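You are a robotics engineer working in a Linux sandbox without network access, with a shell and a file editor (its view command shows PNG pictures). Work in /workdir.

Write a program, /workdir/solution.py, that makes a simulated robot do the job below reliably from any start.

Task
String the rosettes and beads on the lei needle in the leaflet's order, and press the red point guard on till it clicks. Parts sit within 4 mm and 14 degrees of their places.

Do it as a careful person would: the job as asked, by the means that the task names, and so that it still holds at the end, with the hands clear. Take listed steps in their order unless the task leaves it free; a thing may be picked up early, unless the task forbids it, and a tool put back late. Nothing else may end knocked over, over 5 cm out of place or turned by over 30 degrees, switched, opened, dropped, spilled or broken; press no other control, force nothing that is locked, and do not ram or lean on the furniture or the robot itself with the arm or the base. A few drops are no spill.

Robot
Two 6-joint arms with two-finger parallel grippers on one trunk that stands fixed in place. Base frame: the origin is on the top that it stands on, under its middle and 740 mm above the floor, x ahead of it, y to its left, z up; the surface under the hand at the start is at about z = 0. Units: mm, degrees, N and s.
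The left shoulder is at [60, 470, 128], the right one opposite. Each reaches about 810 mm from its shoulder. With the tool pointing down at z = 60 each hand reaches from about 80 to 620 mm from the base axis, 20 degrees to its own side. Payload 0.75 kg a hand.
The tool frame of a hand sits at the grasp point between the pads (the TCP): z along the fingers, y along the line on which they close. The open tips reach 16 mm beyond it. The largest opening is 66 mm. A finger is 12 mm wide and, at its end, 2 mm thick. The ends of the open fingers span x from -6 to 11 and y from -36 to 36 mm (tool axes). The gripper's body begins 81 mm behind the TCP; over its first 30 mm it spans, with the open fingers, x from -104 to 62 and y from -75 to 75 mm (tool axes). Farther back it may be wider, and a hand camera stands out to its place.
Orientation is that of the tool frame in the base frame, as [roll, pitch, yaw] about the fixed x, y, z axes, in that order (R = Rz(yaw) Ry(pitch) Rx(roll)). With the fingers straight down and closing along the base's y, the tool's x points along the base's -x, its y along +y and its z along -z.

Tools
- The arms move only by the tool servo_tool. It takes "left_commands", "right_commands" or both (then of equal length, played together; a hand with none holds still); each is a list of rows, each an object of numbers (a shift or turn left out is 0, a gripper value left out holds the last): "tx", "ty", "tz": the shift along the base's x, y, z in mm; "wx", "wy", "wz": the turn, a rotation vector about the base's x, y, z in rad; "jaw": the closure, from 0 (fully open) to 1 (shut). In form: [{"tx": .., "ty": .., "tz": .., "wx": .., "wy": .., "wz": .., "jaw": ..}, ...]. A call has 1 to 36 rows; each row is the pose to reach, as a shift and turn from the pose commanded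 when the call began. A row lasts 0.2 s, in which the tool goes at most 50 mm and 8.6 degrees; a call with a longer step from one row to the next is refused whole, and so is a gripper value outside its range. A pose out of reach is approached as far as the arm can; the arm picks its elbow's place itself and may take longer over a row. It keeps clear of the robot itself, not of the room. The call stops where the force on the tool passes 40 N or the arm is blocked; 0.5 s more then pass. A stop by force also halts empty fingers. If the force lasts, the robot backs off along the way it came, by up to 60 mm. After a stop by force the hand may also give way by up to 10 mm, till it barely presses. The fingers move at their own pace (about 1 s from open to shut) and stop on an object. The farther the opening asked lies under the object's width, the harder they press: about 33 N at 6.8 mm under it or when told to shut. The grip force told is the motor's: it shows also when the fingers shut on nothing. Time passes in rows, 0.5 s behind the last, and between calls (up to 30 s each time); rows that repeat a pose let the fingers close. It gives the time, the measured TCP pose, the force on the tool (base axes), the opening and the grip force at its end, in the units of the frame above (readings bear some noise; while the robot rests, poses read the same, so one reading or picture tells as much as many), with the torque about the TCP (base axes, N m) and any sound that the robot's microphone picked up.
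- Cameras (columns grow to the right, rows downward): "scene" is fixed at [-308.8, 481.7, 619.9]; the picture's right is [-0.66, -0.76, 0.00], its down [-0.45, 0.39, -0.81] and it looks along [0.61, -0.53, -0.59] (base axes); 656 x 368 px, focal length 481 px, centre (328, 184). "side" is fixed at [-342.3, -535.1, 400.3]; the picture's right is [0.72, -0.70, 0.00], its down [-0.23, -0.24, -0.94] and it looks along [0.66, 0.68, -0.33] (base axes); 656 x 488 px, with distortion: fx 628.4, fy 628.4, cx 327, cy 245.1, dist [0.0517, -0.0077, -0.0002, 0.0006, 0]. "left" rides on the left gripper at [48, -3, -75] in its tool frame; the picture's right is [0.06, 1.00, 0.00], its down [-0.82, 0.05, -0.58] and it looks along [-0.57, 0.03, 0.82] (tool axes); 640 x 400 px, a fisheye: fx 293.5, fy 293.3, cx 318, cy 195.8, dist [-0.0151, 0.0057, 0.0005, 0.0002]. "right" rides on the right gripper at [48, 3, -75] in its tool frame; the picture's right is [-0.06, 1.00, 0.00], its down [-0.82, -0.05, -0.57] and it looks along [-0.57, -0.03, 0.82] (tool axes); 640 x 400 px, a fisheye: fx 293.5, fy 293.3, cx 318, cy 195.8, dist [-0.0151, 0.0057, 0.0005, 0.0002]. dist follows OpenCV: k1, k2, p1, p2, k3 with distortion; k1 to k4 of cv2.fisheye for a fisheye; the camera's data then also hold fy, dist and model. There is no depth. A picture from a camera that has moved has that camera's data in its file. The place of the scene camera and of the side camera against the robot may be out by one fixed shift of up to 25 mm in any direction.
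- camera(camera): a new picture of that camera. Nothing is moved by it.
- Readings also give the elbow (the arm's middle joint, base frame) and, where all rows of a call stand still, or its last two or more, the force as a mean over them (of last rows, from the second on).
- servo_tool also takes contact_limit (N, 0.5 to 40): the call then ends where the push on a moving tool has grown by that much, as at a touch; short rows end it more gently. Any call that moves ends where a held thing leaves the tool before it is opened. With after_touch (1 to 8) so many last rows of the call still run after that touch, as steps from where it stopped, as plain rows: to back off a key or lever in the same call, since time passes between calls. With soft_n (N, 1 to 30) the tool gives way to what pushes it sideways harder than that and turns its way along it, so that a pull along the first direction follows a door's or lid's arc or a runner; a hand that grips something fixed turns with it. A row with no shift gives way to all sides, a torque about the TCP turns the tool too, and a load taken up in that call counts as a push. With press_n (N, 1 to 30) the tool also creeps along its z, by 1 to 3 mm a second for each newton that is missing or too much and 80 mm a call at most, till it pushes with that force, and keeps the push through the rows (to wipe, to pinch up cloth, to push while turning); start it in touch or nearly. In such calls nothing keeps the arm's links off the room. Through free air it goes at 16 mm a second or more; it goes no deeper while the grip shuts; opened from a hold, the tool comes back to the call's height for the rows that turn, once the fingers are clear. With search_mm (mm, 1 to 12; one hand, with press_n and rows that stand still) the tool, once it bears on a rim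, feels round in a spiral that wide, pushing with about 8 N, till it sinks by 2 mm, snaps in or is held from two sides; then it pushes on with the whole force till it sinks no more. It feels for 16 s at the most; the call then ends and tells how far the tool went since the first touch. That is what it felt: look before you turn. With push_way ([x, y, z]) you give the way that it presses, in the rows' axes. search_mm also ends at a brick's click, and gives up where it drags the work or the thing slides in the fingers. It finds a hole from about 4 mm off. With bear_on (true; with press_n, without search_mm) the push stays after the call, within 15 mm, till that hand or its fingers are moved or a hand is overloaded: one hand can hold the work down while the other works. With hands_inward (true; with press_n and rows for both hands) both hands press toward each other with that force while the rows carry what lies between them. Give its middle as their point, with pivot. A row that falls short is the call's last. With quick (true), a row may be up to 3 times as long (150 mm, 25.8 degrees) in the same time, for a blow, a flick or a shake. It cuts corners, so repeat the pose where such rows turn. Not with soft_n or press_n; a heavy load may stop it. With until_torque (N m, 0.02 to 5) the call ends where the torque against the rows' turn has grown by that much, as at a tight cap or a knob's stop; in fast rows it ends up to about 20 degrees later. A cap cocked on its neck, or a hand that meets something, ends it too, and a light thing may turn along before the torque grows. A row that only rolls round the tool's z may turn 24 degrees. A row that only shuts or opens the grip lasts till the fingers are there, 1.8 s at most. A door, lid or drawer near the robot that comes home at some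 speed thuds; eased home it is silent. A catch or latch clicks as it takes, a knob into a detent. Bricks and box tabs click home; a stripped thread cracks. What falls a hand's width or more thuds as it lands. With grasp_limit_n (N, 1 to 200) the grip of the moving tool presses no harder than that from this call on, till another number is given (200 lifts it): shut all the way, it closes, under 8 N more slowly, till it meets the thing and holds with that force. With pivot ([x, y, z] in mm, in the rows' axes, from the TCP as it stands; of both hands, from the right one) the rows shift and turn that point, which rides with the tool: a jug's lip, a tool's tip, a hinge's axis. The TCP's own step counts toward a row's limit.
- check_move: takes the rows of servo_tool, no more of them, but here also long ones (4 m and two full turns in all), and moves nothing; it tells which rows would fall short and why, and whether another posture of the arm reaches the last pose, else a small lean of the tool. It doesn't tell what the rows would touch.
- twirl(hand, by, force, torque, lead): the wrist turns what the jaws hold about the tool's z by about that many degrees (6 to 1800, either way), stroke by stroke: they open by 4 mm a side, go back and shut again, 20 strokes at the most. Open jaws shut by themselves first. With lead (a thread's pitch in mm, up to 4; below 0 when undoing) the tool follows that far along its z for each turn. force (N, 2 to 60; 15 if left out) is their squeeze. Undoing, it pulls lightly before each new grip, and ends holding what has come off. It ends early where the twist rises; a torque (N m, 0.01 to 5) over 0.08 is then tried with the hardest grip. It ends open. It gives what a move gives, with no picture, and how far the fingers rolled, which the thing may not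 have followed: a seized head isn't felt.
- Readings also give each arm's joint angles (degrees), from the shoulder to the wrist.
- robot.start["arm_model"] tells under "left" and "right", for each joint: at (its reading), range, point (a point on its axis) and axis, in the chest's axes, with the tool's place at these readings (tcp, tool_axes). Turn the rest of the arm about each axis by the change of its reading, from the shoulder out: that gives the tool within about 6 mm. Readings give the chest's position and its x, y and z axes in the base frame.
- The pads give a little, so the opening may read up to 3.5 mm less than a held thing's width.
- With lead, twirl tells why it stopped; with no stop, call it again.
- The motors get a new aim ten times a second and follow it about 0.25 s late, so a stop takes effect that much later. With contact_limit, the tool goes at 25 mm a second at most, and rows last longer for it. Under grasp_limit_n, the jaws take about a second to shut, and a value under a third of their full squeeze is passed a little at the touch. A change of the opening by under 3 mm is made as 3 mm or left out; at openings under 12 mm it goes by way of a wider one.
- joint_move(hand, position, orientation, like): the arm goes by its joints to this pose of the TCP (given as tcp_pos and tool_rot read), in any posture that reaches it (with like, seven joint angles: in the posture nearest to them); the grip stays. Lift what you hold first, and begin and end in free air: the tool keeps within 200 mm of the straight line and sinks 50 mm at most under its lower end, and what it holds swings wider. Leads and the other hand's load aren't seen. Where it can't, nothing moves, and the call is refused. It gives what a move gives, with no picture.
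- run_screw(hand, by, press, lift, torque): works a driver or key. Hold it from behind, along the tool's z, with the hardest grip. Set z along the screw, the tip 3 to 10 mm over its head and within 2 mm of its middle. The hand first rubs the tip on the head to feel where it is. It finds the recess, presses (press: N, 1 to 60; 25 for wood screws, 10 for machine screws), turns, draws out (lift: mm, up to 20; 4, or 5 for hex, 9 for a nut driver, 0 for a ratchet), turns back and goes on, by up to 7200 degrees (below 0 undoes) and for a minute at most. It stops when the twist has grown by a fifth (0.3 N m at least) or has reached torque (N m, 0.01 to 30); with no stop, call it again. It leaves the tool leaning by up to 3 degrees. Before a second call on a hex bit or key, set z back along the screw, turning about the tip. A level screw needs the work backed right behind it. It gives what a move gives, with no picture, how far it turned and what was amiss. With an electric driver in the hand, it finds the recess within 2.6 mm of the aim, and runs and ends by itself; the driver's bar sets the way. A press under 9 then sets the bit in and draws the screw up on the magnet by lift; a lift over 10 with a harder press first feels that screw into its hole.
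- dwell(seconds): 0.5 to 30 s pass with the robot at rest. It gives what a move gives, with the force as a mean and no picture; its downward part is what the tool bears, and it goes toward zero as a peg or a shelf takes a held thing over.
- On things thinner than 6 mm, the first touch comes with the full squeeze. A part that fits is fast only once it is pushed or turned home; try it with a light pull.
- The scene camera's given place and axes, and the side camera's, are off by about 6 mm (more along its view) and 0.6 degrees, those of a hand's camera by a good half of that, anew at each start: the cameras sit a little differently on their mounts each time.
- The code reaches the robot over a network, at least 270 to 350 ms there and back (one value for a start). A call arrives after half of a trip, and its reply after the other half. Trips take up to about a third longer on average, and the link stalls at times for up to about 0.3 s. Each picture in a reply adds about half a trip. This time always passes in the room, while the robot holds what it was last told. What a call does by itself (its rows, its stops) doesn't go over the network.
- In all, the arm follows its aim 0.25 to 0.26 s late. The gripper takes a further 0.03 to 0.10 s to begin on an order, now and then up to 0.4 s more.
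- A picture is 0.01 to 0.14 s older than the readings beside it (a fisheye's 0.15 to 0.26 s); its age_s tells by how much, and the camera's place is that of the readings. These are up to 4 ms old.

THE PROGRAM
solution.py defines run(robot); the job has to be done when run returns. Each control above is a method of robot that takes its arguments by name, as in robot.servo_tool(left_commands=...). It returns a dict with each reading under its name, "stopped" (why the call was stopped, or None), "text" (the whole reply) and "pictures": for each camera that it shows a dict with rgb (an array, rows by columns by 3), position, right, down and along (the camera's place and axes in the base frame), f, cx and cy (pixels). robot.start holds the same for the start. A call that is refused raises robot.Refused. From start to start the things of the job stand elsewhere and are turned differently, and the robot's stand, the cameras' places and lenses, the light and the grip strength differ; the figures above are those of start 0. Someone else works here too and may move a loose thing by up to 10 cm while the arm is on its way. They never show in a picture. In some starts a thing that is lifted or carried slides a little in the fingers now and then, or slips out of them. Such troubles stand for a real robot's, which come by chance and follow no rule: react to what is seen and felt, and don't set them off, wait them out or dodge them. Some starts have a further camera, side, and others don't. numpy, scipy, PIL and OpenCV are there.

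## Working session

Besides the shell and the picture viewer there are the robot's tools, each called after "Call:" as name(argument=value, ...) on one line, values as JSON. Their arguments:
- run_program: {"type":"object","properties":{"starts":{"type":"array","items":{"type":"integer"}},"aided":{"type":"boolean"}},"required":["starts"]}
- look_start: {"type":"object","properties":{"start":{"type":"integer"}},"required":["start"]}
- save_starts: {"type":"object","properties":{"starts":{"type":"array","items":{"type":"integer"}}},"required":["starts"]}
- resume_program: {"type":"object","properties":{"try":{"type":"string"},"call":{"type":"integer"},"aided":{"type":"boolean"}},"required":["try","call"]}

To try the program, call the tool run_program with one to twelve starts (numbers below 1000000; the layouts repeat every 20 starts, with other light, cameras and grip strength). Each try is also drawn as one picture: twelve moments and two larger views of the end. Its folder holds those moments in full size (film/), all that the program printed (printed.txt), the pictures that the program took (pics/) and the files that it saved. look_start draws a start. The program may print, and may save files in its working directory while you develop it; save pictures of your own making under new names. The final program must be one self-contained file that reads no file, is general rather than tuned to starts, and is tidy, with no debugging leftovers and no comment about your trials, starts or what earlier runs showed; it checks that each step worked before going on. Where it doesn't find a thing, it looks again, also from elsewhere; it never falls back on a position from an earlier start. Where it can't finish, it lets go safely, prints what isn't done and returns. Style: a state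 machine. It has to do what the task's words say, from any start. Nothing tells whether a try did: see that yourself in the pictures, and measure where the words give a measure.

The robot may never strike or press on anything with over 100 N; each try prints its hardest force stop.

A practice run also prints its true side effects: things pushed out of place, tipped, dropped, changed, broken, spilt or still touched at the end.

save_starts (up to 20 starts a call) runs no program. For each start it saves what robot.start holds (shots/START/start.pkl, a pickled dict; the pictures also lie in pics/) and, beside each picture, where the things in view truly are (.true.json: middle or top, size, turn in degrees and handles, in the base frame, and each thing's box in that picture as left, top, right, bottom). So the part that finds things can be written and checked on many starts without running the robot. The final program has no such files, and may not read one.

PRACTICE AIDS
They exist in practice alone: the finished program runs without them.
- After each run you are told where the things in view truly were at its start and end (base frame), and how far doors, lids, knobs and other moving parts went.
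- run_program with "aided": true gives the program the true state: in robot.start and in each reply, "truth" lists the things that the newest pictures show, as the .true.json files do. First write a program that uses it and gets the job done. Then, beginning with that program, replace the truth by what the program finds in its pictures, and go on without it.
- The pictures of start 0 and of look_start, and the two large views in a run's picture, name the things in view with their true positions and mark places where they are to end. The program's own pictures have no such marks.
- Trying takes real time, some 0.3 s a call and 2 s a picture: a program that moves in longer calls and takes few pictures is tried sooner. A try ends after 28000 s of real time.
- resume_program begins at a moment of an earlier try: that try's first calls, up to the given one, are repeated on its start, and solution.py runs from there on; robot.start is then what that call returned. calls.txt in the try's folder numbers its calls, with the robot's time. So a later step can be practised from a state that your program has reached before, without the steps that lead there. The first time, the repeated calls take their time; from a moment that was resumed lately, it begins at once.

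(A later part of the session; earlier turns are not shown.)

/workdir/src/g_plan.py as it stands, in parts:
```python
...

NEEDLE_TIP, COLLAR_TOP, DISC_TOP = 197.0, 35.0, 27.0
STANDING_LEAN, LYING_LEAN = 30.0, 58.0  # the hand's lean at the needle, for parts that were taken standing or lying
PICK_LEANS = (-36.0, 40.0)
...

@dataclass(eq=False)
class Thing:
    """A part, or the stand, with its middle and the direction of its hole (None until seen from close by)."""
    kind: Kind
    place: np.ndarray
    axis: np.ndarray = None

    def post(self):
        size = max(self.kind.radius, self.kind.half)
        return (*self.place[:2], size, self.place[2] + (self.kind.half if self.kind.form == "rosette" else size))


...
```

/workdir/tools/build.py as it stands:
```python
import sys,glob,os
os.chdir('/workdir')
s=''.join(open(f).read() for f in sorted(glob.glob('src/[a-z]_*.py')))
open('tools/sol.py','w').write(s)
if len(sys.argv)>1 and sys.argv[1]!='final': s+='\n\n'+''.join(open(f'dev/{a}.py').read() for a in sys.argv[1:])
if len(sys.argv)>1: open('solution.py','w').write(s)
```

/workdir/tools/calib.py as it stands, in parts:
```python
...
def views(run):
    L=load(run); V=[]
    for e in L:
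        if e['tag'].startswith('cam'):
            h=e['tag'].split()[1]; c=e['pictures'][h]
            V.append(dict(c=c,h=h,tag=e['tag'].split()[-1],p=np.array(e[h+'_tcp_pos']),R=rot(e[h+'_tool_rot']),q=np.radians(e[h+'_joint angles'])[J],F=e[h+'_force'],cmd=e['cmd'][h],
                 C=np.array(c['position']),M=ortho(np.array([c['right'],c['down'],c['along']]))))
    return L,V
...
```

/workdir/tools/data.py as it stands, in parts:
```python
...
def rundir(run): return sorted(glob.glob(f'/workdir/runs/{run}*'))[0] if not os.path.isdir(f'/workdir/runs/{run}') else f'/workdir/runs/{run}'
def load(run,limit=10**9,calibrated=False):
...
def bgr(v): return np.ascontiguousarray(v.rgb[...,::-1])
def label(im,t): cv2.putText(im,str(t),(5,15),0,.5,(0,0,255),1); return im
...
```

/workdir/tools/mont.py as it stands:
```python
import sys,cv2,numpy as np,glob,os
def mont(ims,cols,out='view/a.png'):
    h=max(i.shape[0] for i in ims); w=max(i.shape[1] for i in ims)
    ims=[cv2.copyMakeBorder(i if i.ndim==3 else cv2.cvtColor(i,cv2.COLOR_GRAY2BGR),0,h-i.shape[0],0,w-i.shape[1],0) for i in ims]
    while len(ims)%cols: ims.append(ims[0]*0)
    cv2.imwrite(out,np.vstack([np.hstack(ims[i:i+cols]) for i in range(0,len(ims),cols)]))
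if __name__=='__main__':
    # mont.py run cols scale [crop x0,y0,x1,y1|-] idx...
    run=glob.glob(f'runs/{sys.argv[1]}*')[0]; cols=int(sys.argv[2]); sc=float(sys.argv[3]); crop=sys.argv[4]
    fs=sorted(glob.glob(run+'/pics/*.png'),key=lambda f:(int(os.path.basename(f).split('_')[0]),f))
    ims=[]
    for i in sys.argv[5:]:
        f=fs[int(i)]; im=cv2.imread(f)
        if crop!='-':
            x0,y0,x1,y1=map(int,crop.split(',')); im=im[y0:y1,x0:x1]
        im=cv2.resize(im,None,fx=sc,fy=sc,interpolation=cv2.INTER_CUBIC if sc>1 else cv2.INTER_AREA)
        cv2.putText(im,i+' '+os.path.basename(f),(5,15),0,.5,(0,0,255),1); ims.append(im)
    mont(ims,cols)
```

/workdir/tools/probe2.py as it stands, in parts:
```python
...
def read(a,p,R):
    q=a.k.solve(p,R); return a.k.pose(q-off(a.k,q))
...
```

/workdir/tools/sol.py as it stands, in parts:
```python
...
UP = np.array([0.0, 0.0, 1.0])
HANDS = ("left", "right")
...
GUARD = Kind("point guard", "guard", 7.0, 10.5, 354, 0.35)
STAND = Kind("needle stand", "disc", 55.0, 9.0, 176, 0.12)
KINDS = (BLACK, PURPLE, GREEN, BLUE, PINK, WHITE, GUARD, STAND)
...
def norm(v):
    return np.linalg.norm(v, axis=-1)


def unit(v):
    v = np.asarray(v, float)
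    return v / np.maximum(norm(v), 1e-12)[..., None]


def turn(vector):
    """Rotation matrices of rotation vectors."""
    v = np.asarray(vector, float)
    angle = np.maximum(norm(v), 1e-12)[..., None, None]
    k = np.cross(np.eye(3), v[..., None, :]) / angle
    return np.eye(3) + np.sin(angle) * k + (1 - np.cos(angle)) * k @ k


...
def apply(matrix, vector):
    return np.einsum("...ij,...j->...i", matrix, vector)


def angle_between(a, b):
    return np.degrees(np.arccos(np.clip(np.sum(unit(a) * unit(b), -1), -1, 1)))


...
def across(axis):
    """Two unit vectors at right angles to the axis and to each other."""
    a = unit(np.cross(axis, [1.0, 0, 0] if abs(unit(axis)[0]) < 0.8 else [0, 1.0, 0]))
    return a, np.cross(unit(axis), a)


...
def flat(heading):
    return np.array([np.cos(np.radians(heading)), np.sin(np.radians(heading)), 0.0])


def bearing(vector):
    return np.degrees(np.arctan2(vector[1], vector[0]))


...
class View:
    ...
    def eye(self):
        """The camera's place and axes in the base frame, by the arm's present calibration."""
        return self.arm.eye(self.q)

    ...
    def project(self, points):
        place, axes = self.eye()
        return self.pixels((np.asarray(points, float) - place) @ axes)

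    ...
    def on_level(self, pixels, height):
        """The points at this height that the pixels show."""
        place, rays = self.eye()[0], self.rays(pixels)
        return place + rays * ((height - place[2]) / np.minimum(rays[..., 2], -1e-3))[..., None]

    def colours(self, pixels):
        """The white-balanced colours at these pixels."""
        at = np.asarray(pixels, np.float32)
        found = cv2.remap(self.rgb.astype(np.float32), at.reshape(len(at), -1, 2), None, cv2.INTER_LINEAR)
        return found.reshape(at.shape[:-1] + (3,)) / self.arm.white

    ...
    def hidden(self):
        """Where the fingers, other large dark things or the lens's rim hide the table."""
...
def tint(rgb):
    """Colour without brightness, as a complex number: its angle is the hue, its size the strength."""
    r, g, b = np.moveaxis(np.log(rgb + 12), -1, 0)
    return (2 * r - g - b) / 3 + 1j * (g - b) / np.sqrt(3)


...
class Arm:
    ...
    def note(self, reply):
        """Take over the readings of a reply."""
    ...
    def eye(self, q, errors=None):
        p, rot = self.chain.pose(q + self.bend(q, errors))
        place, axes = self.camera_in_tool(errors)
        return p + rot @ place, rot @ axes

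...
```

View /workdir/view/a.png

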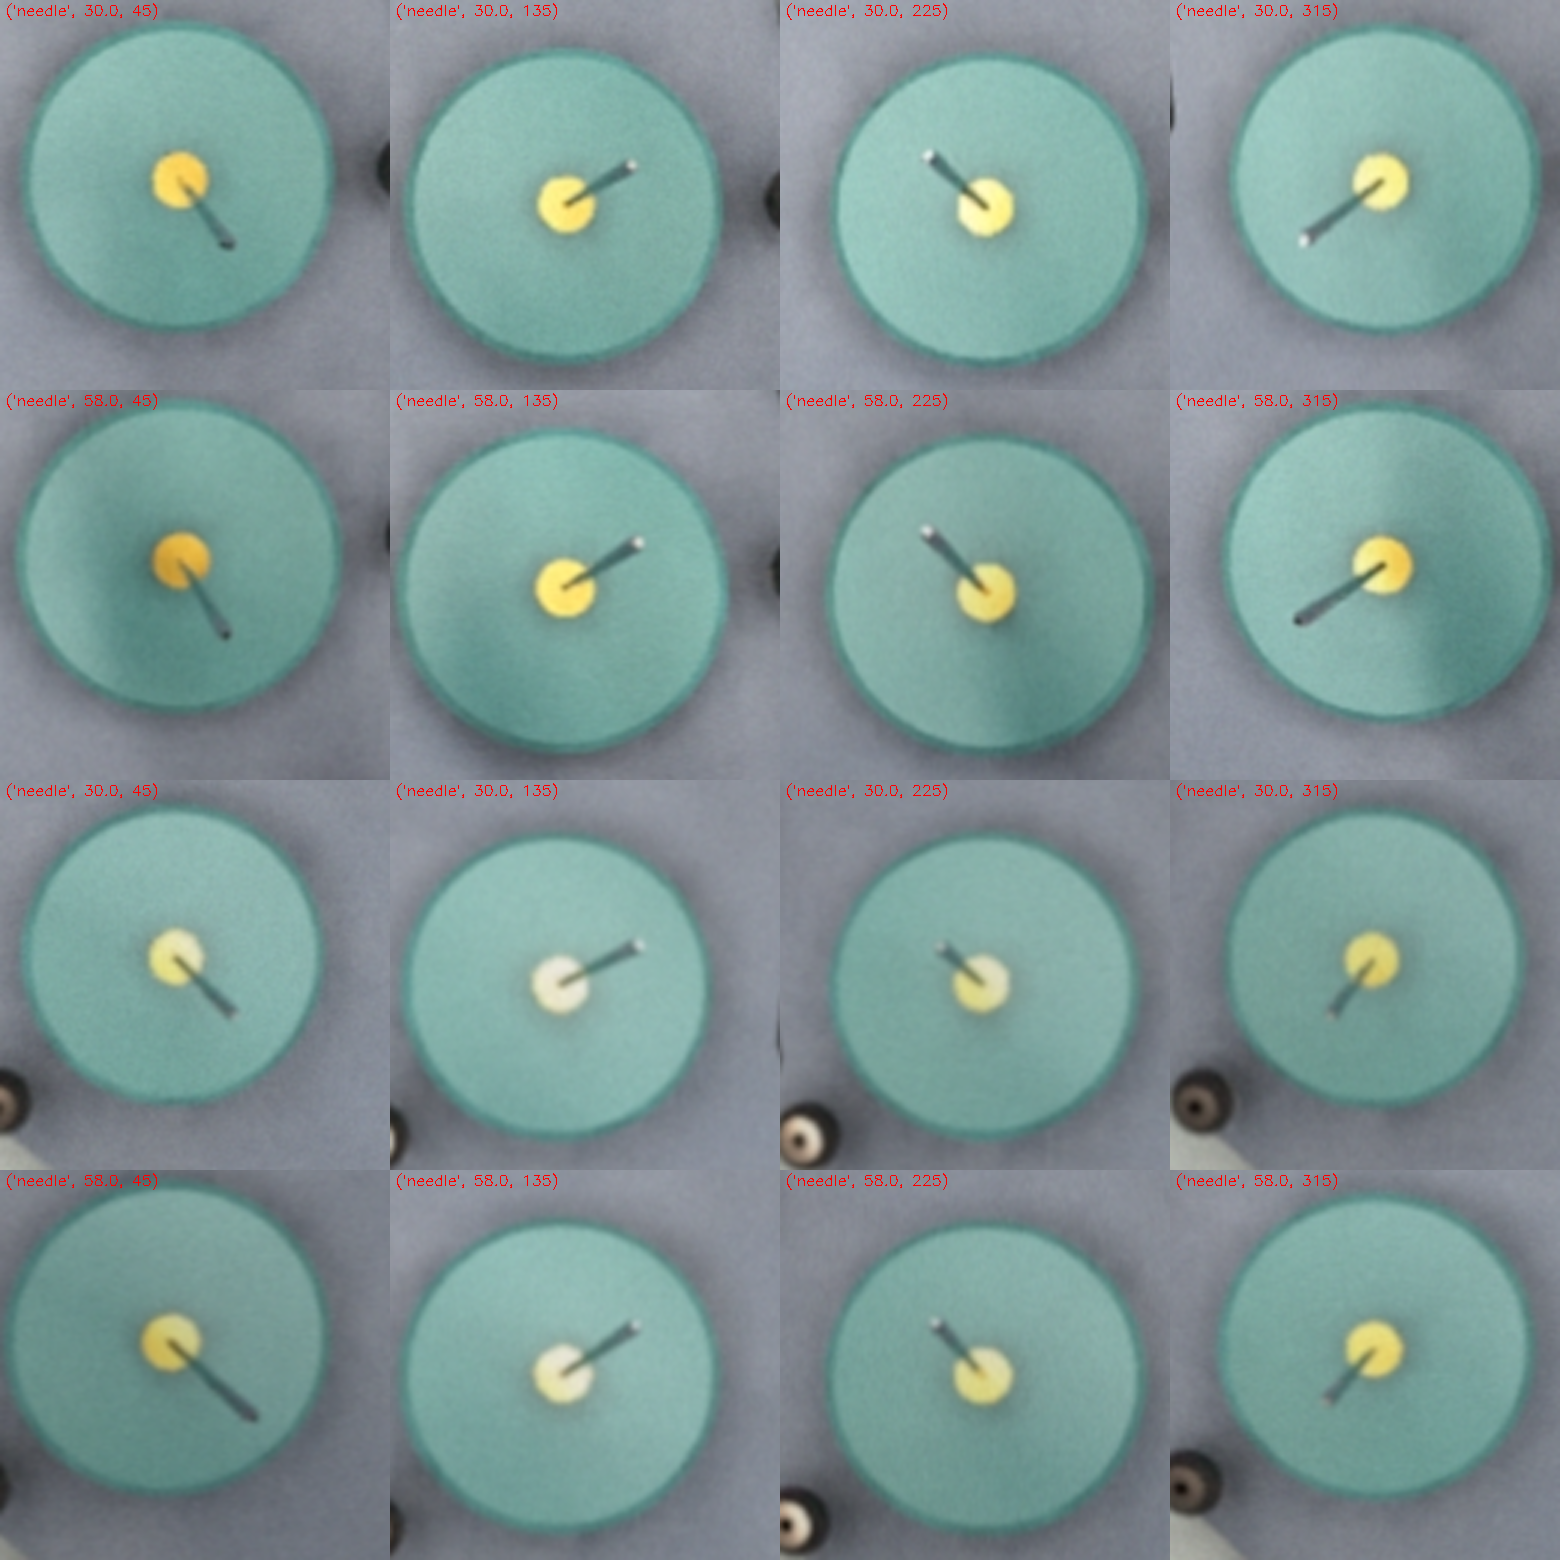

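```bash
cd /workdir && python3 - <<'E'
import sys; sys.path.insert(0,'tools')
from data import *
ims=[]
for run in ('017_start7','017_start12'):
    r,a,V=load(run,calibrated=True); S=pickle.load(open(rundir(run)+'/survey.pkl','rb'))
    for v in V:
        if v.note and v.note[0]=='part':
            n,p=S['things'][v.note[1]]
            if 'rosette' in n: continue
            c=v.project(p); ims.append(label(cv2.resize(cv2.getRectSubPix(bgr(v),(90,90),tuple(c)),None,fx=2.3,fy=2.3,interpolation=cv2.INTER_CUBIC),v.index))
mont(ims,9)
E
```

```text
(no output)
```

View /workdir/view/a.png

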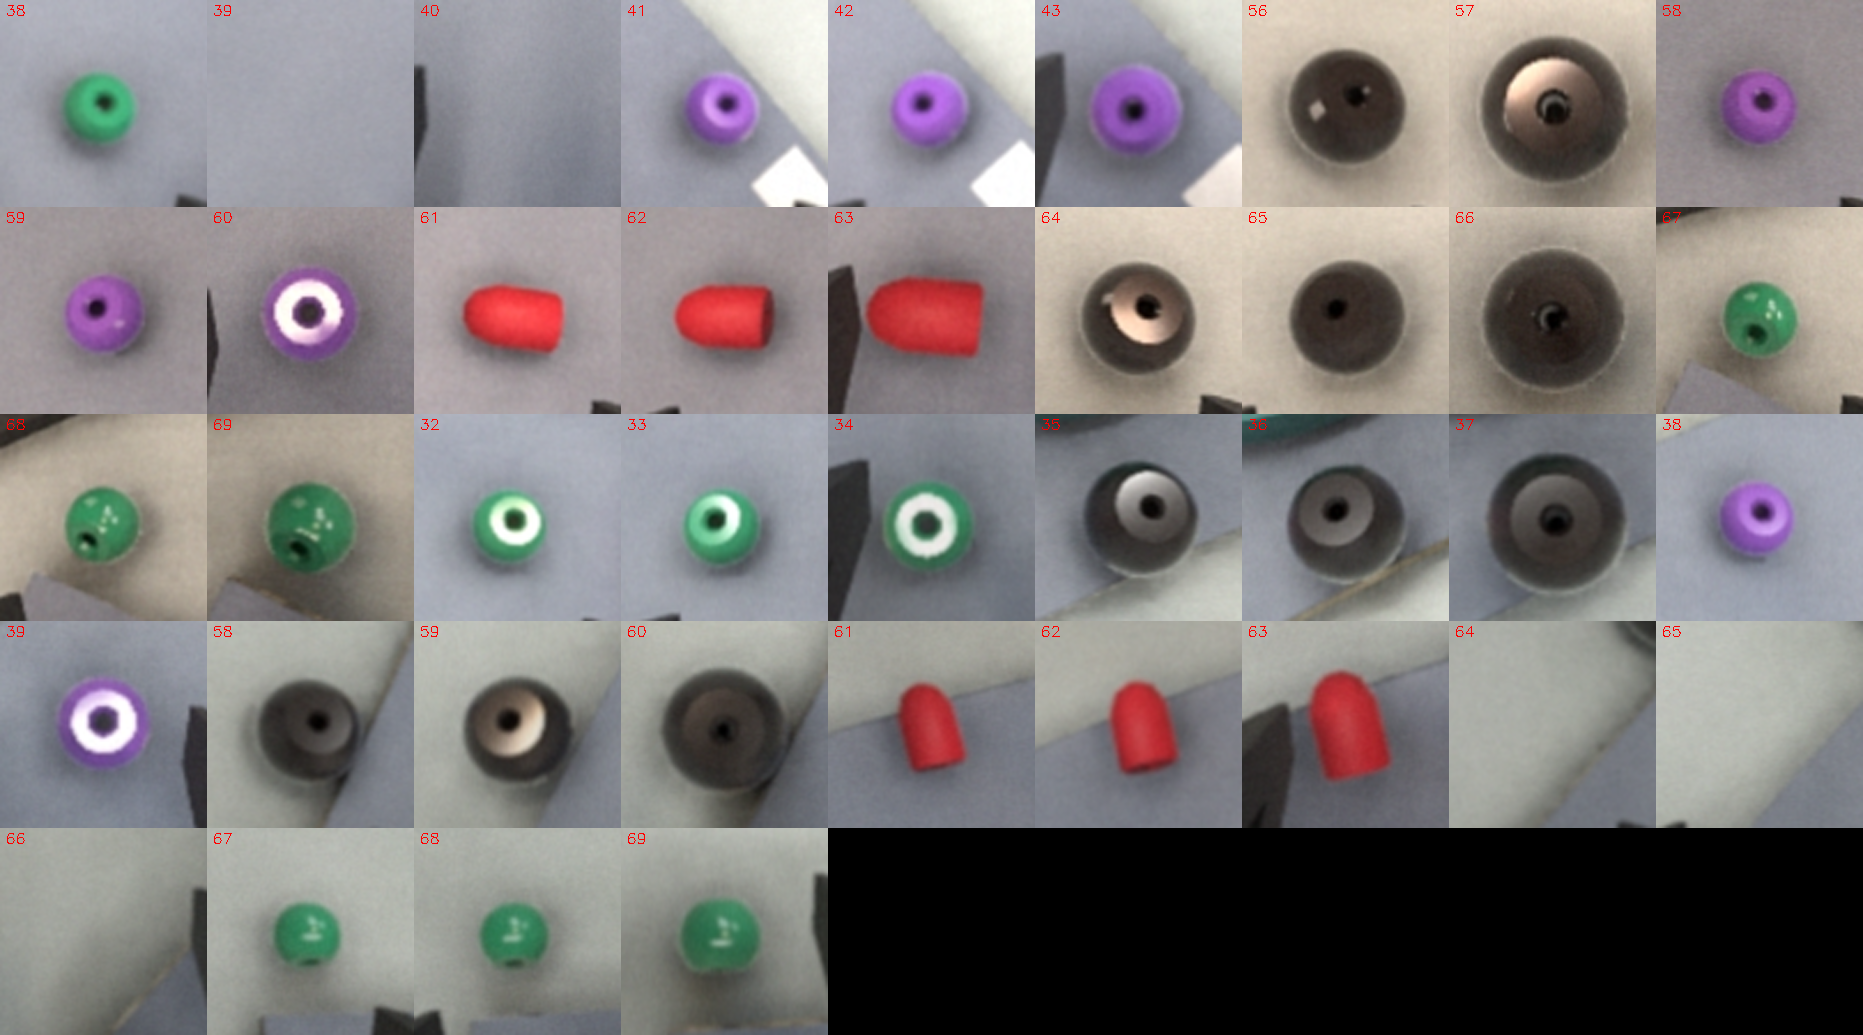

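```bash
cd /workdir && python3 - <<'E'
import sys; sys.path.insert(0,'tools')
from data import *
r,a,V=load('017_start12',calibrated=True); S=pickle.load(open(rundir('017_start12')+'/survey.pkl','rb'))
for h in HANDS: a[h].errors=[v for v in V if v.arm is a[h]][-1].arm.errors
st=[p for n,p in S['things'] if n=='needle stand'][0]
ims=[]
for i in (13,14):
    v=V[i]; xs=st[0]+np.arange(190,-120,-.5); ys=st[1]+np.arange(-40,-360,-.5)
    g=np.stack([*np.meshgrid(xs,ys,indexing='ij'),np.full((len(xs),len(ys)),9)],-1)
    im=cv2.remap(bgr(v),v.project(g).astype(np.float32),None,cv2.INTER_CUBIC)
    for k in range(0,620,100): cv2.putText(im,'%d'%(190-k/2),(0,k),0,.4,(0,0,255)); cv2.putText(im,'%d'%(-40-k/2),(k,10),0,.4,(0,0,255))
    ims.append(im)
rs=[]
for v in V:
    if v.note and v.note[0]=='part':
        n,p=S['things'][v.note[1]]
        if 'rosette' in n and v.note[2]!=1: rs.append(label(cv2.resize(cv2.getRectSubPix(bgr(v),(150,150),tuple(v.project(p))),None,fx=1.4,fy=1.4,interpolation=cv2.INTER_CUBIC),v.index))
mont(rs,6,'view/b.png'); b=cv2.imread('view/b.png'); top=np.hstack(ims)[:,:b.shape[1]]; cv2.imwrite('view/a.png',np.vstack([top,b]))
E
```

```text
(no output)
```

View /workdir/view/a.png

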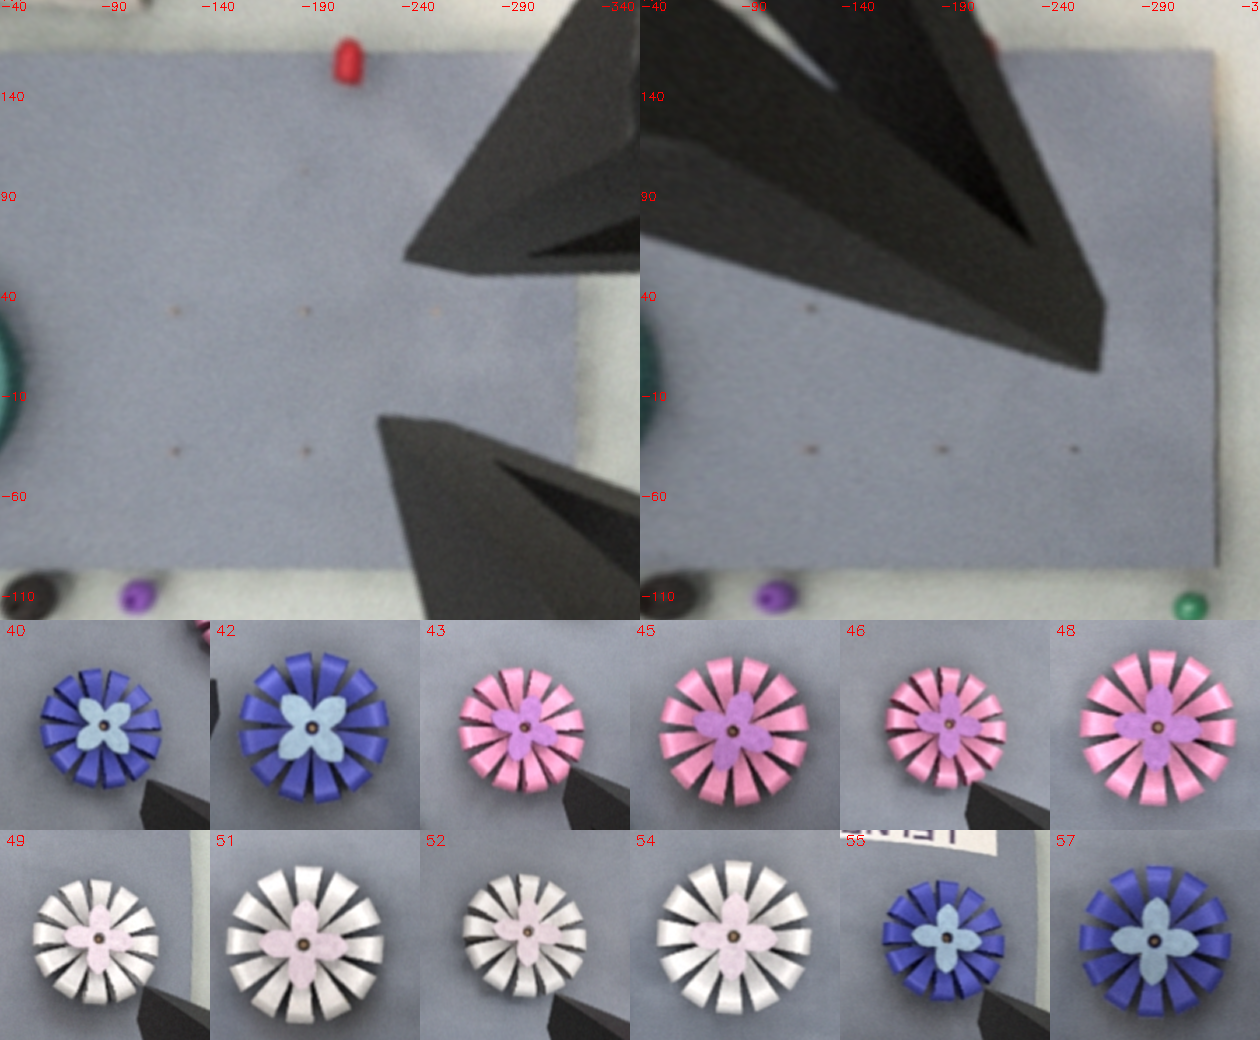

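```bash
cd /workdir && cat > src/f_parts.py <<'E'


# ----------------------------------------------------------------------------- measuring from close by

NEEDLE_TIP, COLLAR_TOP, DISC_TOP = 197.0, 35.0, 27.0
HOLE_RADIUS = 2.3
PROFILES = {"rosette": [(22.0, -4), (24.0, -1.5), (24.0, 1.5), (22.0, 4)],
            "guard": [(7.0, -10.5), (7.0, 2.5), (6.4, 5.4), (4.9, 8.1), (2.7, 9.9), (0.5, 10.5)],
            "disc": [(55.0, -9), (55.0, 5), (51.0, 9)]}


@dataclass(eq=False)
class Thing:
    """A part, or the stand, with its middle and the direction of its hole (None until seen from close by)."""
    kind: Kind
    place: np.ndarray
    axis: np.ndarray = None

    def post(self):
        size = max(self.kind.radius, self.kind.half)
        return (*self.place[:2], size, self.place[2] + (self.kind.half if self.kind.form == "rosette" else size))


def circle(count):
    angles = np.linspace(0, 2 * np.pi, count, endpoint=False)
    return np.column_stack([np.cos(angles), np.sin(angles)])


def silhouette(view, kind, place, axis):
    """The corners of a thing's outline in the picture, and the outward normals of the sides that follow them."""
    if kind.form == "bead":
        angles = np.linspace(-1, 1, 13) * np.arcsin(kind.half / kind.radius)
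        rings = kind.radius * np.column_stack([np.cos(angles), np.sin(angles)])
    else:
        rings = np.array(PROFILES[kind.form])
    points = place + rings[:, 1, None, None] * axis + rings[:, 0, None, None] * (circle(48) @ np.array(across(axis)))
    pixels = view.project(points.reshape(-1, 3))
    corners = pixels[cv2.convexHull(pixels.astype(np.float32), returnPoints=False)[:, 0]]
    return corners, unit(np.roll(corners, -1, 0) - corners)[:, ::-1] * [1, -1]


def edges(view, kind, place, axis, reach):
    """Pixels on the thing's true outline, sought within reach (a share of its size) of the expected one."""
    corners, normals = silhouette(view, kind, place, axis)
    sides = np.roll(corners, -1, 0) - corners
    way = np.r_[0, np.cumsum(norm(sides))]
    marks = np.linspace(0, way[-1], 60, endpoint=False)
    side = np.searchsorted(way, marks, "right") - 1
    starts, normals = corners[side] + unit(sides[side]) * (marks - way[side])[:, None], normals[side]
    radius = way[-1] / (2 * np.pi)
    steps = np.arange(-max(reach * radius, 2.5) - 3, max(reach * radius, 2.5) + 3.1, 0.5)
    lines = starts[:, None] + steps[:, None] * normals[:, None]
    rgb = sum(view.colours(lines + k * normals[:, None, ::-1] * [1, -1]) for k in (-1, 0, 1)) / 3
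    body = np.median(view.colours((starts + (view.project(place) - starts) * 0.2)[:, None])[:, 0], 0)
    if kind.hue is None:
        likeness = np.exp(-(np.log((rgb.mean(-1) + 12) / (body.mean() + 12)) / 0.45) ** 2 - (np.abs(tint(rgb) - tint(body)) / 0.15) ** 2)
    else:
        turned = tint(rgb) * np.exp(-1j * np.radians(kind.hue))
        likeness = np.clip((turned.real - 1.5 * np.abs(turned.imag)) / kind.strength - 0.3, 0, 1)
    change = norm(rgb[:, 8:-4] - rgb[:, 4:-8])
    score = change * (likeness[:, :-12] - likeness[:, 12:])
    rows, best = np.arange(len(starts)), score.argmax(1)
    near = np.abs(np.arange(score.shape[1]) - best[:, None]) <= 3
    weights = np.maximum(change - 0.6 * change[rows, best, None], 0) * near
    found = starts + normals * ((weights @ steps[6:-6]) / np.maximum(weights.sum(1), 1e-9))[:, None]
    beyond = (found + 3 * normals).astype(np.float32)[:, None]
    covered = cv2.remap(view.hidden(), beyond, None, cv2.INTER_NEAREST, borderValue=1)[:, 0] > 0
    return found[~covered & (score[rows, best] > 5)]


def hole(view, kind, place, axis, spread):
    """The pixel of the hole's mouth, sought within spread (degrees) of the axis, or None if none stands out."""
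    grid = np.stack(np.meshgrid(*[np.linspace(-1, 1, 61)] * 2), -1).reshape(-1, 2)
    offsets = grid[norm(grid) <= 1] @ np.array(across(axis))
    if kind.form == "bead":
        normals = apply(turn(offsets * np.radians(spread)), axis)
        normals = normals[angle_between(normals, view.eye()[0] - place) < 68]
        mouths = place + kind.half * normals
    else:
        mouths, normals = place + kind.half * axis + 5 * offsets, np.tile(axis, (len(offsets), 1))
    if not len(mouths):
        return None
    first = unit(np.cross(normals, across(axis)[0]))
    spokes = circle(16) @ np.stack([first, np.cross(normals, first)], 1)
    inner, outer = (np.log(view.colours(view.project(mouths[:, None] + HOLE_RADIUS * size * spokes)) + 12) for size in (0.75, 1.35))
    contrast = norm(outer - inner) * np.where((outer - inner).sum(-1) > 0, 1.0, 0.6)
    score = np.sort(contrast, 1)[:, 1:9].mean(1)
    if score.max() < 0.22:
        return None
    weights = np.maximum(score - 0.7 * score.max(), 0) * (norm(mouths - mouths[score.argmax()]) < 1.5)
    return view.project(weights @ mouths / weights.sum())


def fit_shape(views, kind, place, axis, outlines, mouths, slack):
    """The middle and axis that suit the outlines and mouths best, and the misfit. Slack: along the view, in tilt."""
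    sideways, depth = np.array(across(axis)), unit(place - views[-1].eye()[0])

    def misses(x):
        middle, way = place + x[:3], turn(np.radians(x[3:]) @ sideways) @ axis
        out = []
        for view, pixels, mouth in zip(views, outlines, mouths):
            corners, normals = silhouette(view, kind, middle, way)
            out.append((pixels @ normals.T - np.sum(corners * normals, 1)).max(1) / 0.6)
            if mouth is not None:
                facing = np.sign(way @ (view.eye()[0] - middle))
                out.append(np.tile((view.project(middle + facing * kind.half * way) - mouth) / 0.6, 8))
        out = np.concatenate(out)
        return np.r_[np.sign(out) * np.sqrt(np.log1p(out ** 2)), x[:3] @ depth / slack[0], x[3:] / slack[1], x[:3] / 50]

    best = optimize.least_squares(misses, np.zeros(5), x_scale=[1, 1, 1, 6, 6], ftol=2e-3, max_nfev=15)
    return place + best.x[:3], turn(np.radians(best.x[3:]) @ sideways) @ axis, 2 * best.cost / len(best.fun)


def measure(views, thing, slack=(8.0, 20.0)):
    """The thing as the close views show it, or None if they do not agree on it."""
    kind, place = thing.kind, thing.place
    axis = UP if thing.axis is None else thing.axis
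    mouths = [None] * len(views)
    outlines = [edges(view, kind, place, axis, 0.7 if kind is GUARD and thing.axis is None else 0.3) for view in views]
    if min(map(len, outlines)) < 12:
        return None
    place, axis, _ = fit_shape(views, kind, place, axis, outlines, mouths, (slack[0], 0.1 if thing.axis is None else 3.0))
    starts = [axis]
    if kind.form == "bead" and thing.axis is None:
        mouths = [hole(view, kind, place, unit(view.eye()[0] - place), 68) for view in views]
        starts += [apply(turn(flat(heading) * np.radians(tilt)), UP) for heading in range(0, 360, 60) for tilt in (45, 85)]
    elif kind is GUARD and thing.axis is None:
        starts += [flat(heading) for heading in range(0, 360, 45)]
    elif kind.form in ("bead", "rosette"):
        mouths = [hole(view, kind, place, axis * np.sign(axis @ (view.eye()[0] - place)), 30) for view in views]
    place, axis, _ = min((fit_shape(views, kind, place, start, outlines, mouths, slack) for start in starts), key=lambda f: f[2])
    outlines = [edges(view, kind, place, axis, 0.0) for view in views]
    if min(map(len, outlines)) < 12:
        return None
    place, axis, misfit = fit_shape(views, kind, place, axis, outlines, mouths, slack)
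    measure.info = misfit, [len(o) for o in outlines], [m is not None for m in mouths], outlines, mouths
    return Thing(kind, place, axis) if misfit < 1.0 else None


def needle_line(view, stand):
    """A level line through the bare needle's point, as its normal and offset, or None if the needle does not show."""
    foot = view.on_level(view.project(stand.place + (COLLAR_TOP - DISC_TOP + STAND.half) * UP), NEEDLE_TIP)
    point = np.r_[stand.place[:2], NEEDLE_TIP]
    normal, shifts = unit(np.cross(UP, point - foot)), np.arange(-7, 7.01, 0.1)
    strip = foot + np.linspace(0.6, 0.95, 12)[:, None] * (point + shifts[:, None, None] * normal - foot)
    profile = np.log(view.colours(view.project(strip)) + 12).mean(1)
    contrast = norm(profile - ndimage.median_filter(profile, (75, 1), mode="nearest"))
    weights = np.maximum(contrast - 0.4 * contrast.max(), 0) * (np.abs(shifts - shifts[contrast.argmax()]) < 2.5)
    return (normal[:2], normal @ point + weights @ shifts / weights.sum()) if contrast.max() > 0.12 else None
E
python3 - <<'E'
s=open('/workdir/src/g_plan.py').read()
a=s.index('@dataclass(eq=False)'); b=s.index('@dataclass\nclass Grasp')
s=s[:a]+s[b:]
s=s.replace("NEEDLE_TIP, COLLAR_TOP, DISC_TOP = 197.0, 35.0, 27.0\n","")
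open('/workdir/src/g_plan.py','w').write(s)
E
python3 tools/build.py && cat > /tmp/t6.py <<'E'
import sys,time; sys.path.insert(0,'/workdir/tools')
from data import *
K={k.name:k for k in KINDS}; ims=[]
for run in sys.argv[1:]:
    r,a,V=load(run,calibrated=True); S=pickle.load(open(rundir(run)+'/survey.pkl','rb'))
    for h,w in zip(HANDS,S['white']): a[h].white=w
    for i,(n,p) in enumerate(S['things']):
        vs=[v for v in V if v.note and v.note[:2]==('part',i)]
        if not vs: continue
        t0=time.time(); m=measure(vs,Thing(K[n],p)); dt=time.time()-t0
        tt=min((t for t in vs[0].truth if n in t['name']),key=lambda t:norm(np.array(t['centre'])-p))
        if m is None: print(n,'none'); continue
        print('%-14s'%n,vs[0].arm.hand[0],m.place-tt['centre'],'tilt %.0f/%.0f yaw %.0f/%.0f'%(angle_between(m.axis,UP),tt['tilt'],bearing(m.axis),tt['yaw']),'%.2f'%measure.info[0],*measure.info[1:3],'%.1fs'%dt)
        v=vs[-1]; c=v.project(m.place); z=1.3 if 'ros' in n else 2.6; w=int(200/z); im=cv2.resize(cv2.getRectSubPix(bgr(v),(w,w),tuple(c)),None,fx=z,fy=z,interpolation=cv2.INTER_CUBIC)
        f=lambda q:tuple(np.round(((q-c+(w-1)/2)+.5)*z-.5).astype(int))
        for e in measure.info[3][-1]: cv2.circle(im,f(e),1,(0,255,255),-1)
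        if measure.info[4][-1] is not None: cv2.circle(im,f(measure.info[4][-1]),2,(0,0,255),-1)
        ims.append(im)
    st=[p for n,p in S['things'] if n=='needle stand'][0]; tt=[t for t in V[20].truth if t['name']=='needle stand'][0]['centre']
    for h in HANDS:
        for l in (30,58):
            vs=[v for v in V if v.note and v.note[:2]==('needle',l) and v.arm.hand==h]
            m=measure(vs,Thing(STAND,st,UP),(8,.1)); L=[needle_line(v,m) for v in vs]; A=np.array([x[0] for x in L]); b=np.array([x[1] for x in L]); x=np.linalg.lstsq(A,b)[0]
            print(h,l,'disc',m.place-[tt[0],tt[1],18],'%.2f'%measure.info[0],measure.info[1],'tip',x-tt[:2],'res',A@x-b)
mont(ims,9)
E
python3 /tmp/t6.py 017_start7 017_start12
```

```text
pink rosette   l [-5.87  4.3  -1.02] tilt 1/0 yaw 77/-90 0.52 [55, 51, 48] [True, True, True] 0.5s
pink rosette   l [-6.33  3.15 -0.53] tilt 2/0 yaw 21/-90 0.62 [55, 55, 48] [True, True, True] 0.5s
green bead none
purple bead    l [-5.28  2.64  0.73] tilt 3/0 yaw 3/-137 0.55 [60, 60, 60] [True, True, True] 5.3s
blue rosette   l [-5.41  4.92 -0.73] tilt 1/0 yaw -57/-90 0.54 [55, 57, 48] [True, True, True] 0.4s
black bead none
white rosette  l [-7.27  2.93  0.01] tilt 2/0 yaw 90/-90 0.53 [46, 44, 48] [True, True, True] 0.7s
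purple bead    r [-3.03  5.97 -0.59] tilt 2/0 yaw -131/103 0.56 [60, 60, 60] [True, True, True] 6.1s
point guard    r [-2.12  5.91 -0.62] tilt 90/90 yaw 51/140 0.24 [60, 60, 58] [False, False, False] 2.3s
blue rosette   l [-6.38  2.26 -0.42] tilt 0/0 yaw -153/-90 0.39 [53, 54, 48] [True, True, True] 0.4s
black bead none
white rosette  l [-6.46  3.63 -0.89] tilt 0/0 yaw 20/-90 0.50 [46, 43, 48] [True, True, True] 0.5s
green bead none
left 30 disc [ -6.12   4.31 -11.4 ] 0.93 [60, 60, 60, 60] tip [-3.92  4.7 ] res [ 0.02 -0.09  0.   -0.09]
left 58 disc [-5.52  4.05 -8.98] 0.76 [60, 60, 60, 60] tip [-2.52  4.19] res [-0.04 -0.43 -0.1  -0.4 ]
right 30 disc [-6.97  3.05 -7.78] 0.95 [60, 60, 60, 60] tip [-6.4   3.49] res [-0.01 -0.12 -0.07 -0.1 ]
right 58 disc [-5.59  3.62 -5.79] 0.89 [60, 60, 60, 60] tip [-5.02  4.  ] res [ 0.16 -0.06  0.13 -0.07]
green bead     l [-0.85  0.49 -1.52] tilt 4/0 yaw 73/-49 0.92 [60, 60, 60] [True, True, True] 4.4s
black bead none
black bead none
purple bead    l [-1.67  0.77 -3.11] tilt 2/0 yaw 104/136 0.70 [60, 60] [True, True] 3.7s
point guard    r [-2.3   2.49 -1.95] tilt 86/90 yaw -4/-6 0.36 [60, 60, 60] [False, False, False] 2.1s
blue rosette   l [-0.39  0.79 -1.35] tilt 1/0 yaw 28/-90 0.35 [54, 52, 49] [True, True, True] 0.4s
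pink rosette   l [ 0.25  0.36 -0.96] tilt 1/0 yaw 43/-90 0.73 [52, 49, 48] [True, True, True] 0.5s
pink rosette   l [-1.71  0.11 -0.75] tilt 1/0 yaw -8/-90 0.74 [51, 55, 48] [True, True, True] 0.5s
purple bead none
white rosette  l [ 0.16 -0.11 -0.76] tilt 0/0 yaw 62/-90 0.43 [45, 41, 45] [True, True, True] 0.5s
white rosette  l [-1.73  0.16 -0.33] tilt 0/0 yaw 65/-90 0.48 [41, 44, 47] [True, True, True] 0.4s
blue rosette   l [ 0.07 -0.29 -0.73] tilt 0/0 yaw -103/-90 0.46 [52, 53, 49] [True, True, True] 0.5s
green bead none
left 30 disc [ -2.55   1.37 -10.89] 0.95 [60, 60, 60, 60] tip [0.2 2. ] res [ 0.46 -0.08  0.44 -0.03]Traceback (most recent call last):
  File "/tmp/t6.py", line 23, in <module>
    m=measure(vs,Thing(STAND,st,UP),(8,.1)); L=[needle_line(v,m) for v in vs]; A=np.array([x[0] for x in L]); b=np.array([x[1] for x in L]); x=np.linalg.lstsq(A,b)[0]
                                                ~~~~~~~~~~~^^^^^
  File "/workdir/tools/sol.py", line 789, in needle_line
    foot = view.on_level(view.project(stand.place + (COLLAR_TOP - DISC_TOP + STAND.half) * UP), NEEDLE_TIP)
                                      ^^^^^^^^^^^
AttributeError: 'NoneType' object has no attribute 'place'
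```

View /workdir/view/a.png

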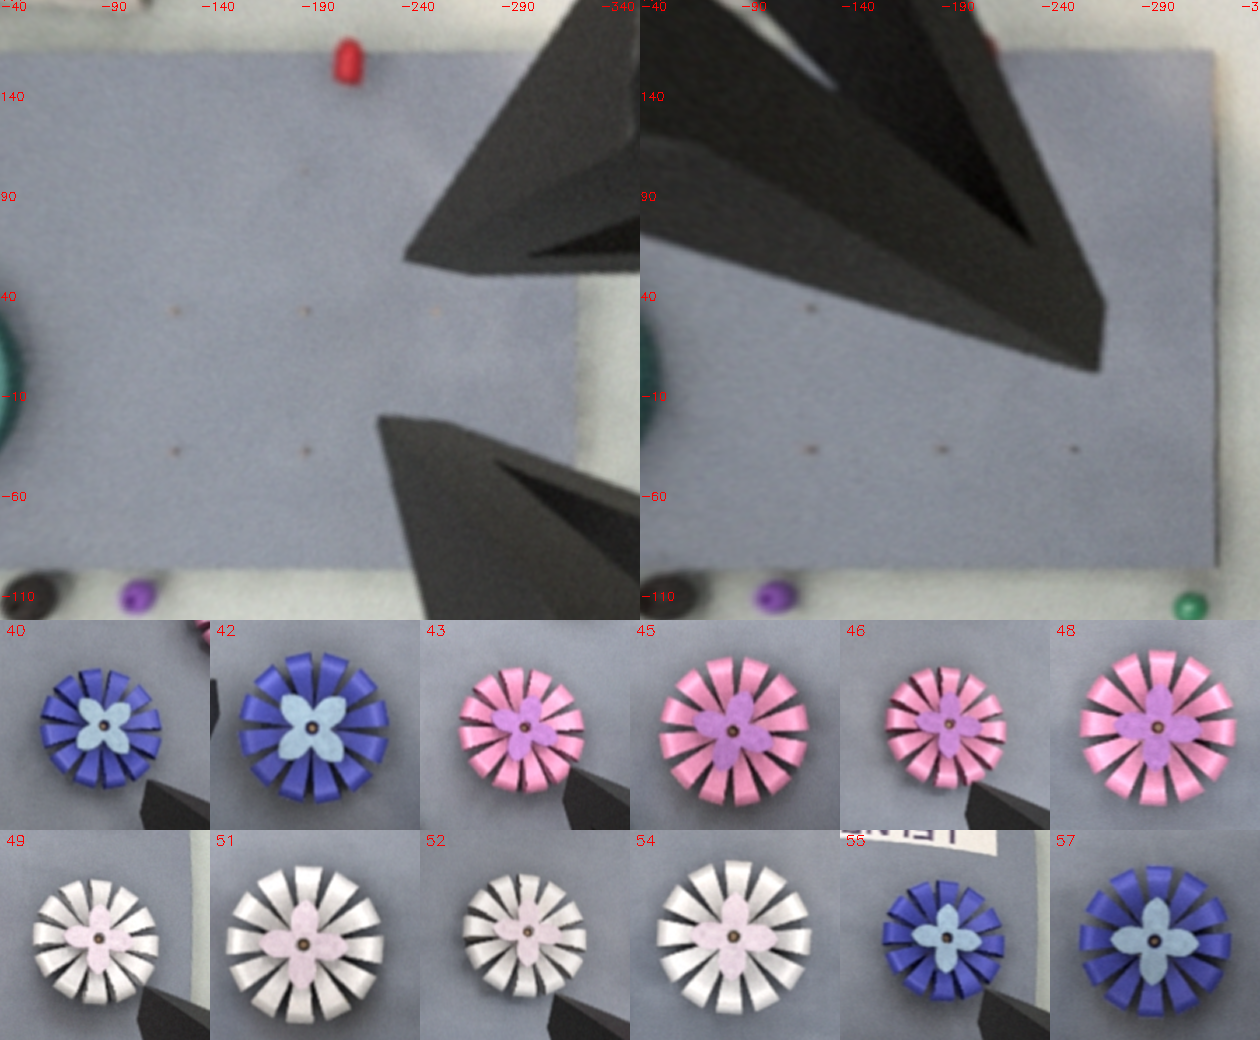

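```bash
cd /workdir && sed -i 's/if misfit < 1.0 else None/if misfit < 10.0 else None/' src/f_parts.py && python3 tools/build.py && python3 - <<'E'
s=open('/tmp/t6.py').read()
s=s.replace("        if not vs: continue\n","        if not vs or ('ros' in n and i%3): continue\n")
s=s.replace("        v=vs[-1]; c=","        draw(vs,m,n)\n    #").replace("K={k","""def draw(vs,m,n):
  for j in (0,-1):
    v=vs[j]; c=v.project(m.place); z=1.3 if 'ros' in n else 1.7 if 'stand' in n else 2.6; w=int(200/z); im=cv2.resize(cv2.getRectSubPix(bgr(v),(w,w),tuple(c)),None,fx=z,fy=z,interpolation=cv2.INTER_CUBIC)
    f=lambda q:tuple(np.round(((q-c+(w-1)/2)+.5)*z-.5).astype(int))
    for e in silhouette(v,m.kind,m.place,m.axis)[0]: im[min(f(e)[1],len(im)-1),min(f(e)[0],len(im)-1)]=(255,0,0)
    for e in measure.info[3][j]: cv2.circle(im,f(e),1,(0,255,255),-1)
    if measure.info[4][j] is not None: cv2.circle(im,f(measure.info[4][j]),2,(0,0,255),-1)
    ims.append(im)
K={k""")
L=s.split('\n'); i=[k for k,l in enumerate(L) if l.startswith('    #')][0]; L=L[:i]+L[i+5:]
s='\n'.join(L).replace("            print(h,l,","            if l==30: draw(vs,m,'stand')\n            print(h,l,")
open('/tmp/t6.py','w').write(s)
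E
python3 /tmp/t6.py 017_start7 017_start12
```

```text
pink rosette   l [-5.87  4.3  -1.02] tilt 1/0 yaw 77/-90 0.52 [55, 51, 48] [True, True, True] 0.5s
green bead none
purple bead    l [-5.28  2.64  0.73] tilt 3/0 yaw 3/-137 0.55 [60, 60, 60] [True, True, True] 5.0s
black bead     r [-2.58  0.87 -3.01] tilt 4/180 yaw -72/124 1.16 [60, 60] [True, True] 3.1s
white rosette  l [-7.27  2.93  0.01] tilt 2/0 yaw 90/-90 0.53 [46, 44, 48] [True, True, True] 0.5s
purple bead    r [-3.03  5.97 -0.59] tilt 2/0 yaw -131/103 0.56 [60, 60, 60] [True, True, True] 5.1s
point guard    r [-2.12  5.91 -0.62] tilt 90/90 yaw 51/140 0.24 [60, 60, 58] [False, False, False] 2.1s
black bead     r [-0.86  2.02 -3.21] tilt 2/180 yaw 42/55 1.15 [60, 60, 60] [True, True, True] 6.4s
white rosette  l [-6.46  3.63 -0.89] tilt 0/0 yaw 20/-90 0.50 [46, 43, 48] [True, True, True] 0.5s
green bead     r [ 2.53  2.61 -1.82] tilt 40/132 yaw 12/-163 1.01 [60, 60, 60] [True, True, True] 5.2s
left 30 disc [ -6.12   4.31 -11.4 ] 0.93 [60, 60, 60, 60] tip [-3.92  4.7 ] res [ 0.02 -0.09  0.   -0.09]
left 58 disc [-5.52  4.05 -8.98] 0.76 [60, 60, 60, 60] tip [-2.52  4.19] res [-0.04 -0.43 -0.1  -0.4 ]
right 30 disc [-6.97  3.05 -7.78] 0.95 [60, 60, 60, 60] tip [-6.4   3.49] res [-0.01 -0.12 -0.07 -0.1 ]
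right 58 disc [-5.59  3.62 -5.79] 0.89 [60, 60, 60, 60] tip [-5.02  4.  ] res [ 0.16 -0.06  0.13 -0.07]
green bead     l [-0.85  0.49 -1.52] tilt 4/0 yaw 73/-49 0.92 [60, 60, 60] [True, True, True] 5.0s
black bead     r [ 1.3   0.11 -1.14] tilt 4/0 yaw -165/65 1.18 [59, 59, 56] [True, True, True] 5.7s
black bead     l [-0.71  0.58 -1.62] tilt 3/0 yaw 129/162 1.30 [60, 60, 60] [True, True, True] 4.7s
purple bead    l [-1.67  0.77 -3.11] tilt 2/0 yaw 104/136 0.70 [60, 60] [True, True] 3.6s
point guard    r [-2.3   2.49 -1.95] tilt 86/90 yaw -4/-6 0.36 [60, 60, 60] [False, False, False] 2.1s
pink rosette   l [ 0.25  0.36 -0.96] tilt 1/0 yaw 43/-90 0.73 [52, 49, 48] [True, True, True] 0.5s
purple bead none
blue rosette   l [ 0.07 -0.29 -0.73] tilt 0/0 yaw -103/-90 0.46 [52, 53, 49] [True, True, True] 0.4s
green bead     r [ 0.06  2.79 -2.14] tilt 87/98 yaw 173/-102 1.09 [60, 60, 60] [True, True, False] 5.0s
left 30 disc [ -2.55   1.37 -10.89] 0.95 [60, 60, 60, 60] tip [0.2 2. ] res [ 0.46 -0.08  0.44 -0.03]
left 58 disc [-3.06 -0.48 -9.16] 1.01 [60, 60, 60, 60] tip [-0.19  0.36] res [ 0.17 -0.01  0.17 -0.01]
right 30 disc [ -2.22   1.38 -15.41] 0.80 [60, 60, 60, 60] tip [-1.76  2.58] res [-0.07 -0.03 -0.08 -0.03]
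right 58 disc [ -2.28   1.67 -14.39] 0.94 [60, 60, 60, 60] tip [-1.28  2.74] res [-0.16 -0.17 -0.23 -0.17]
```

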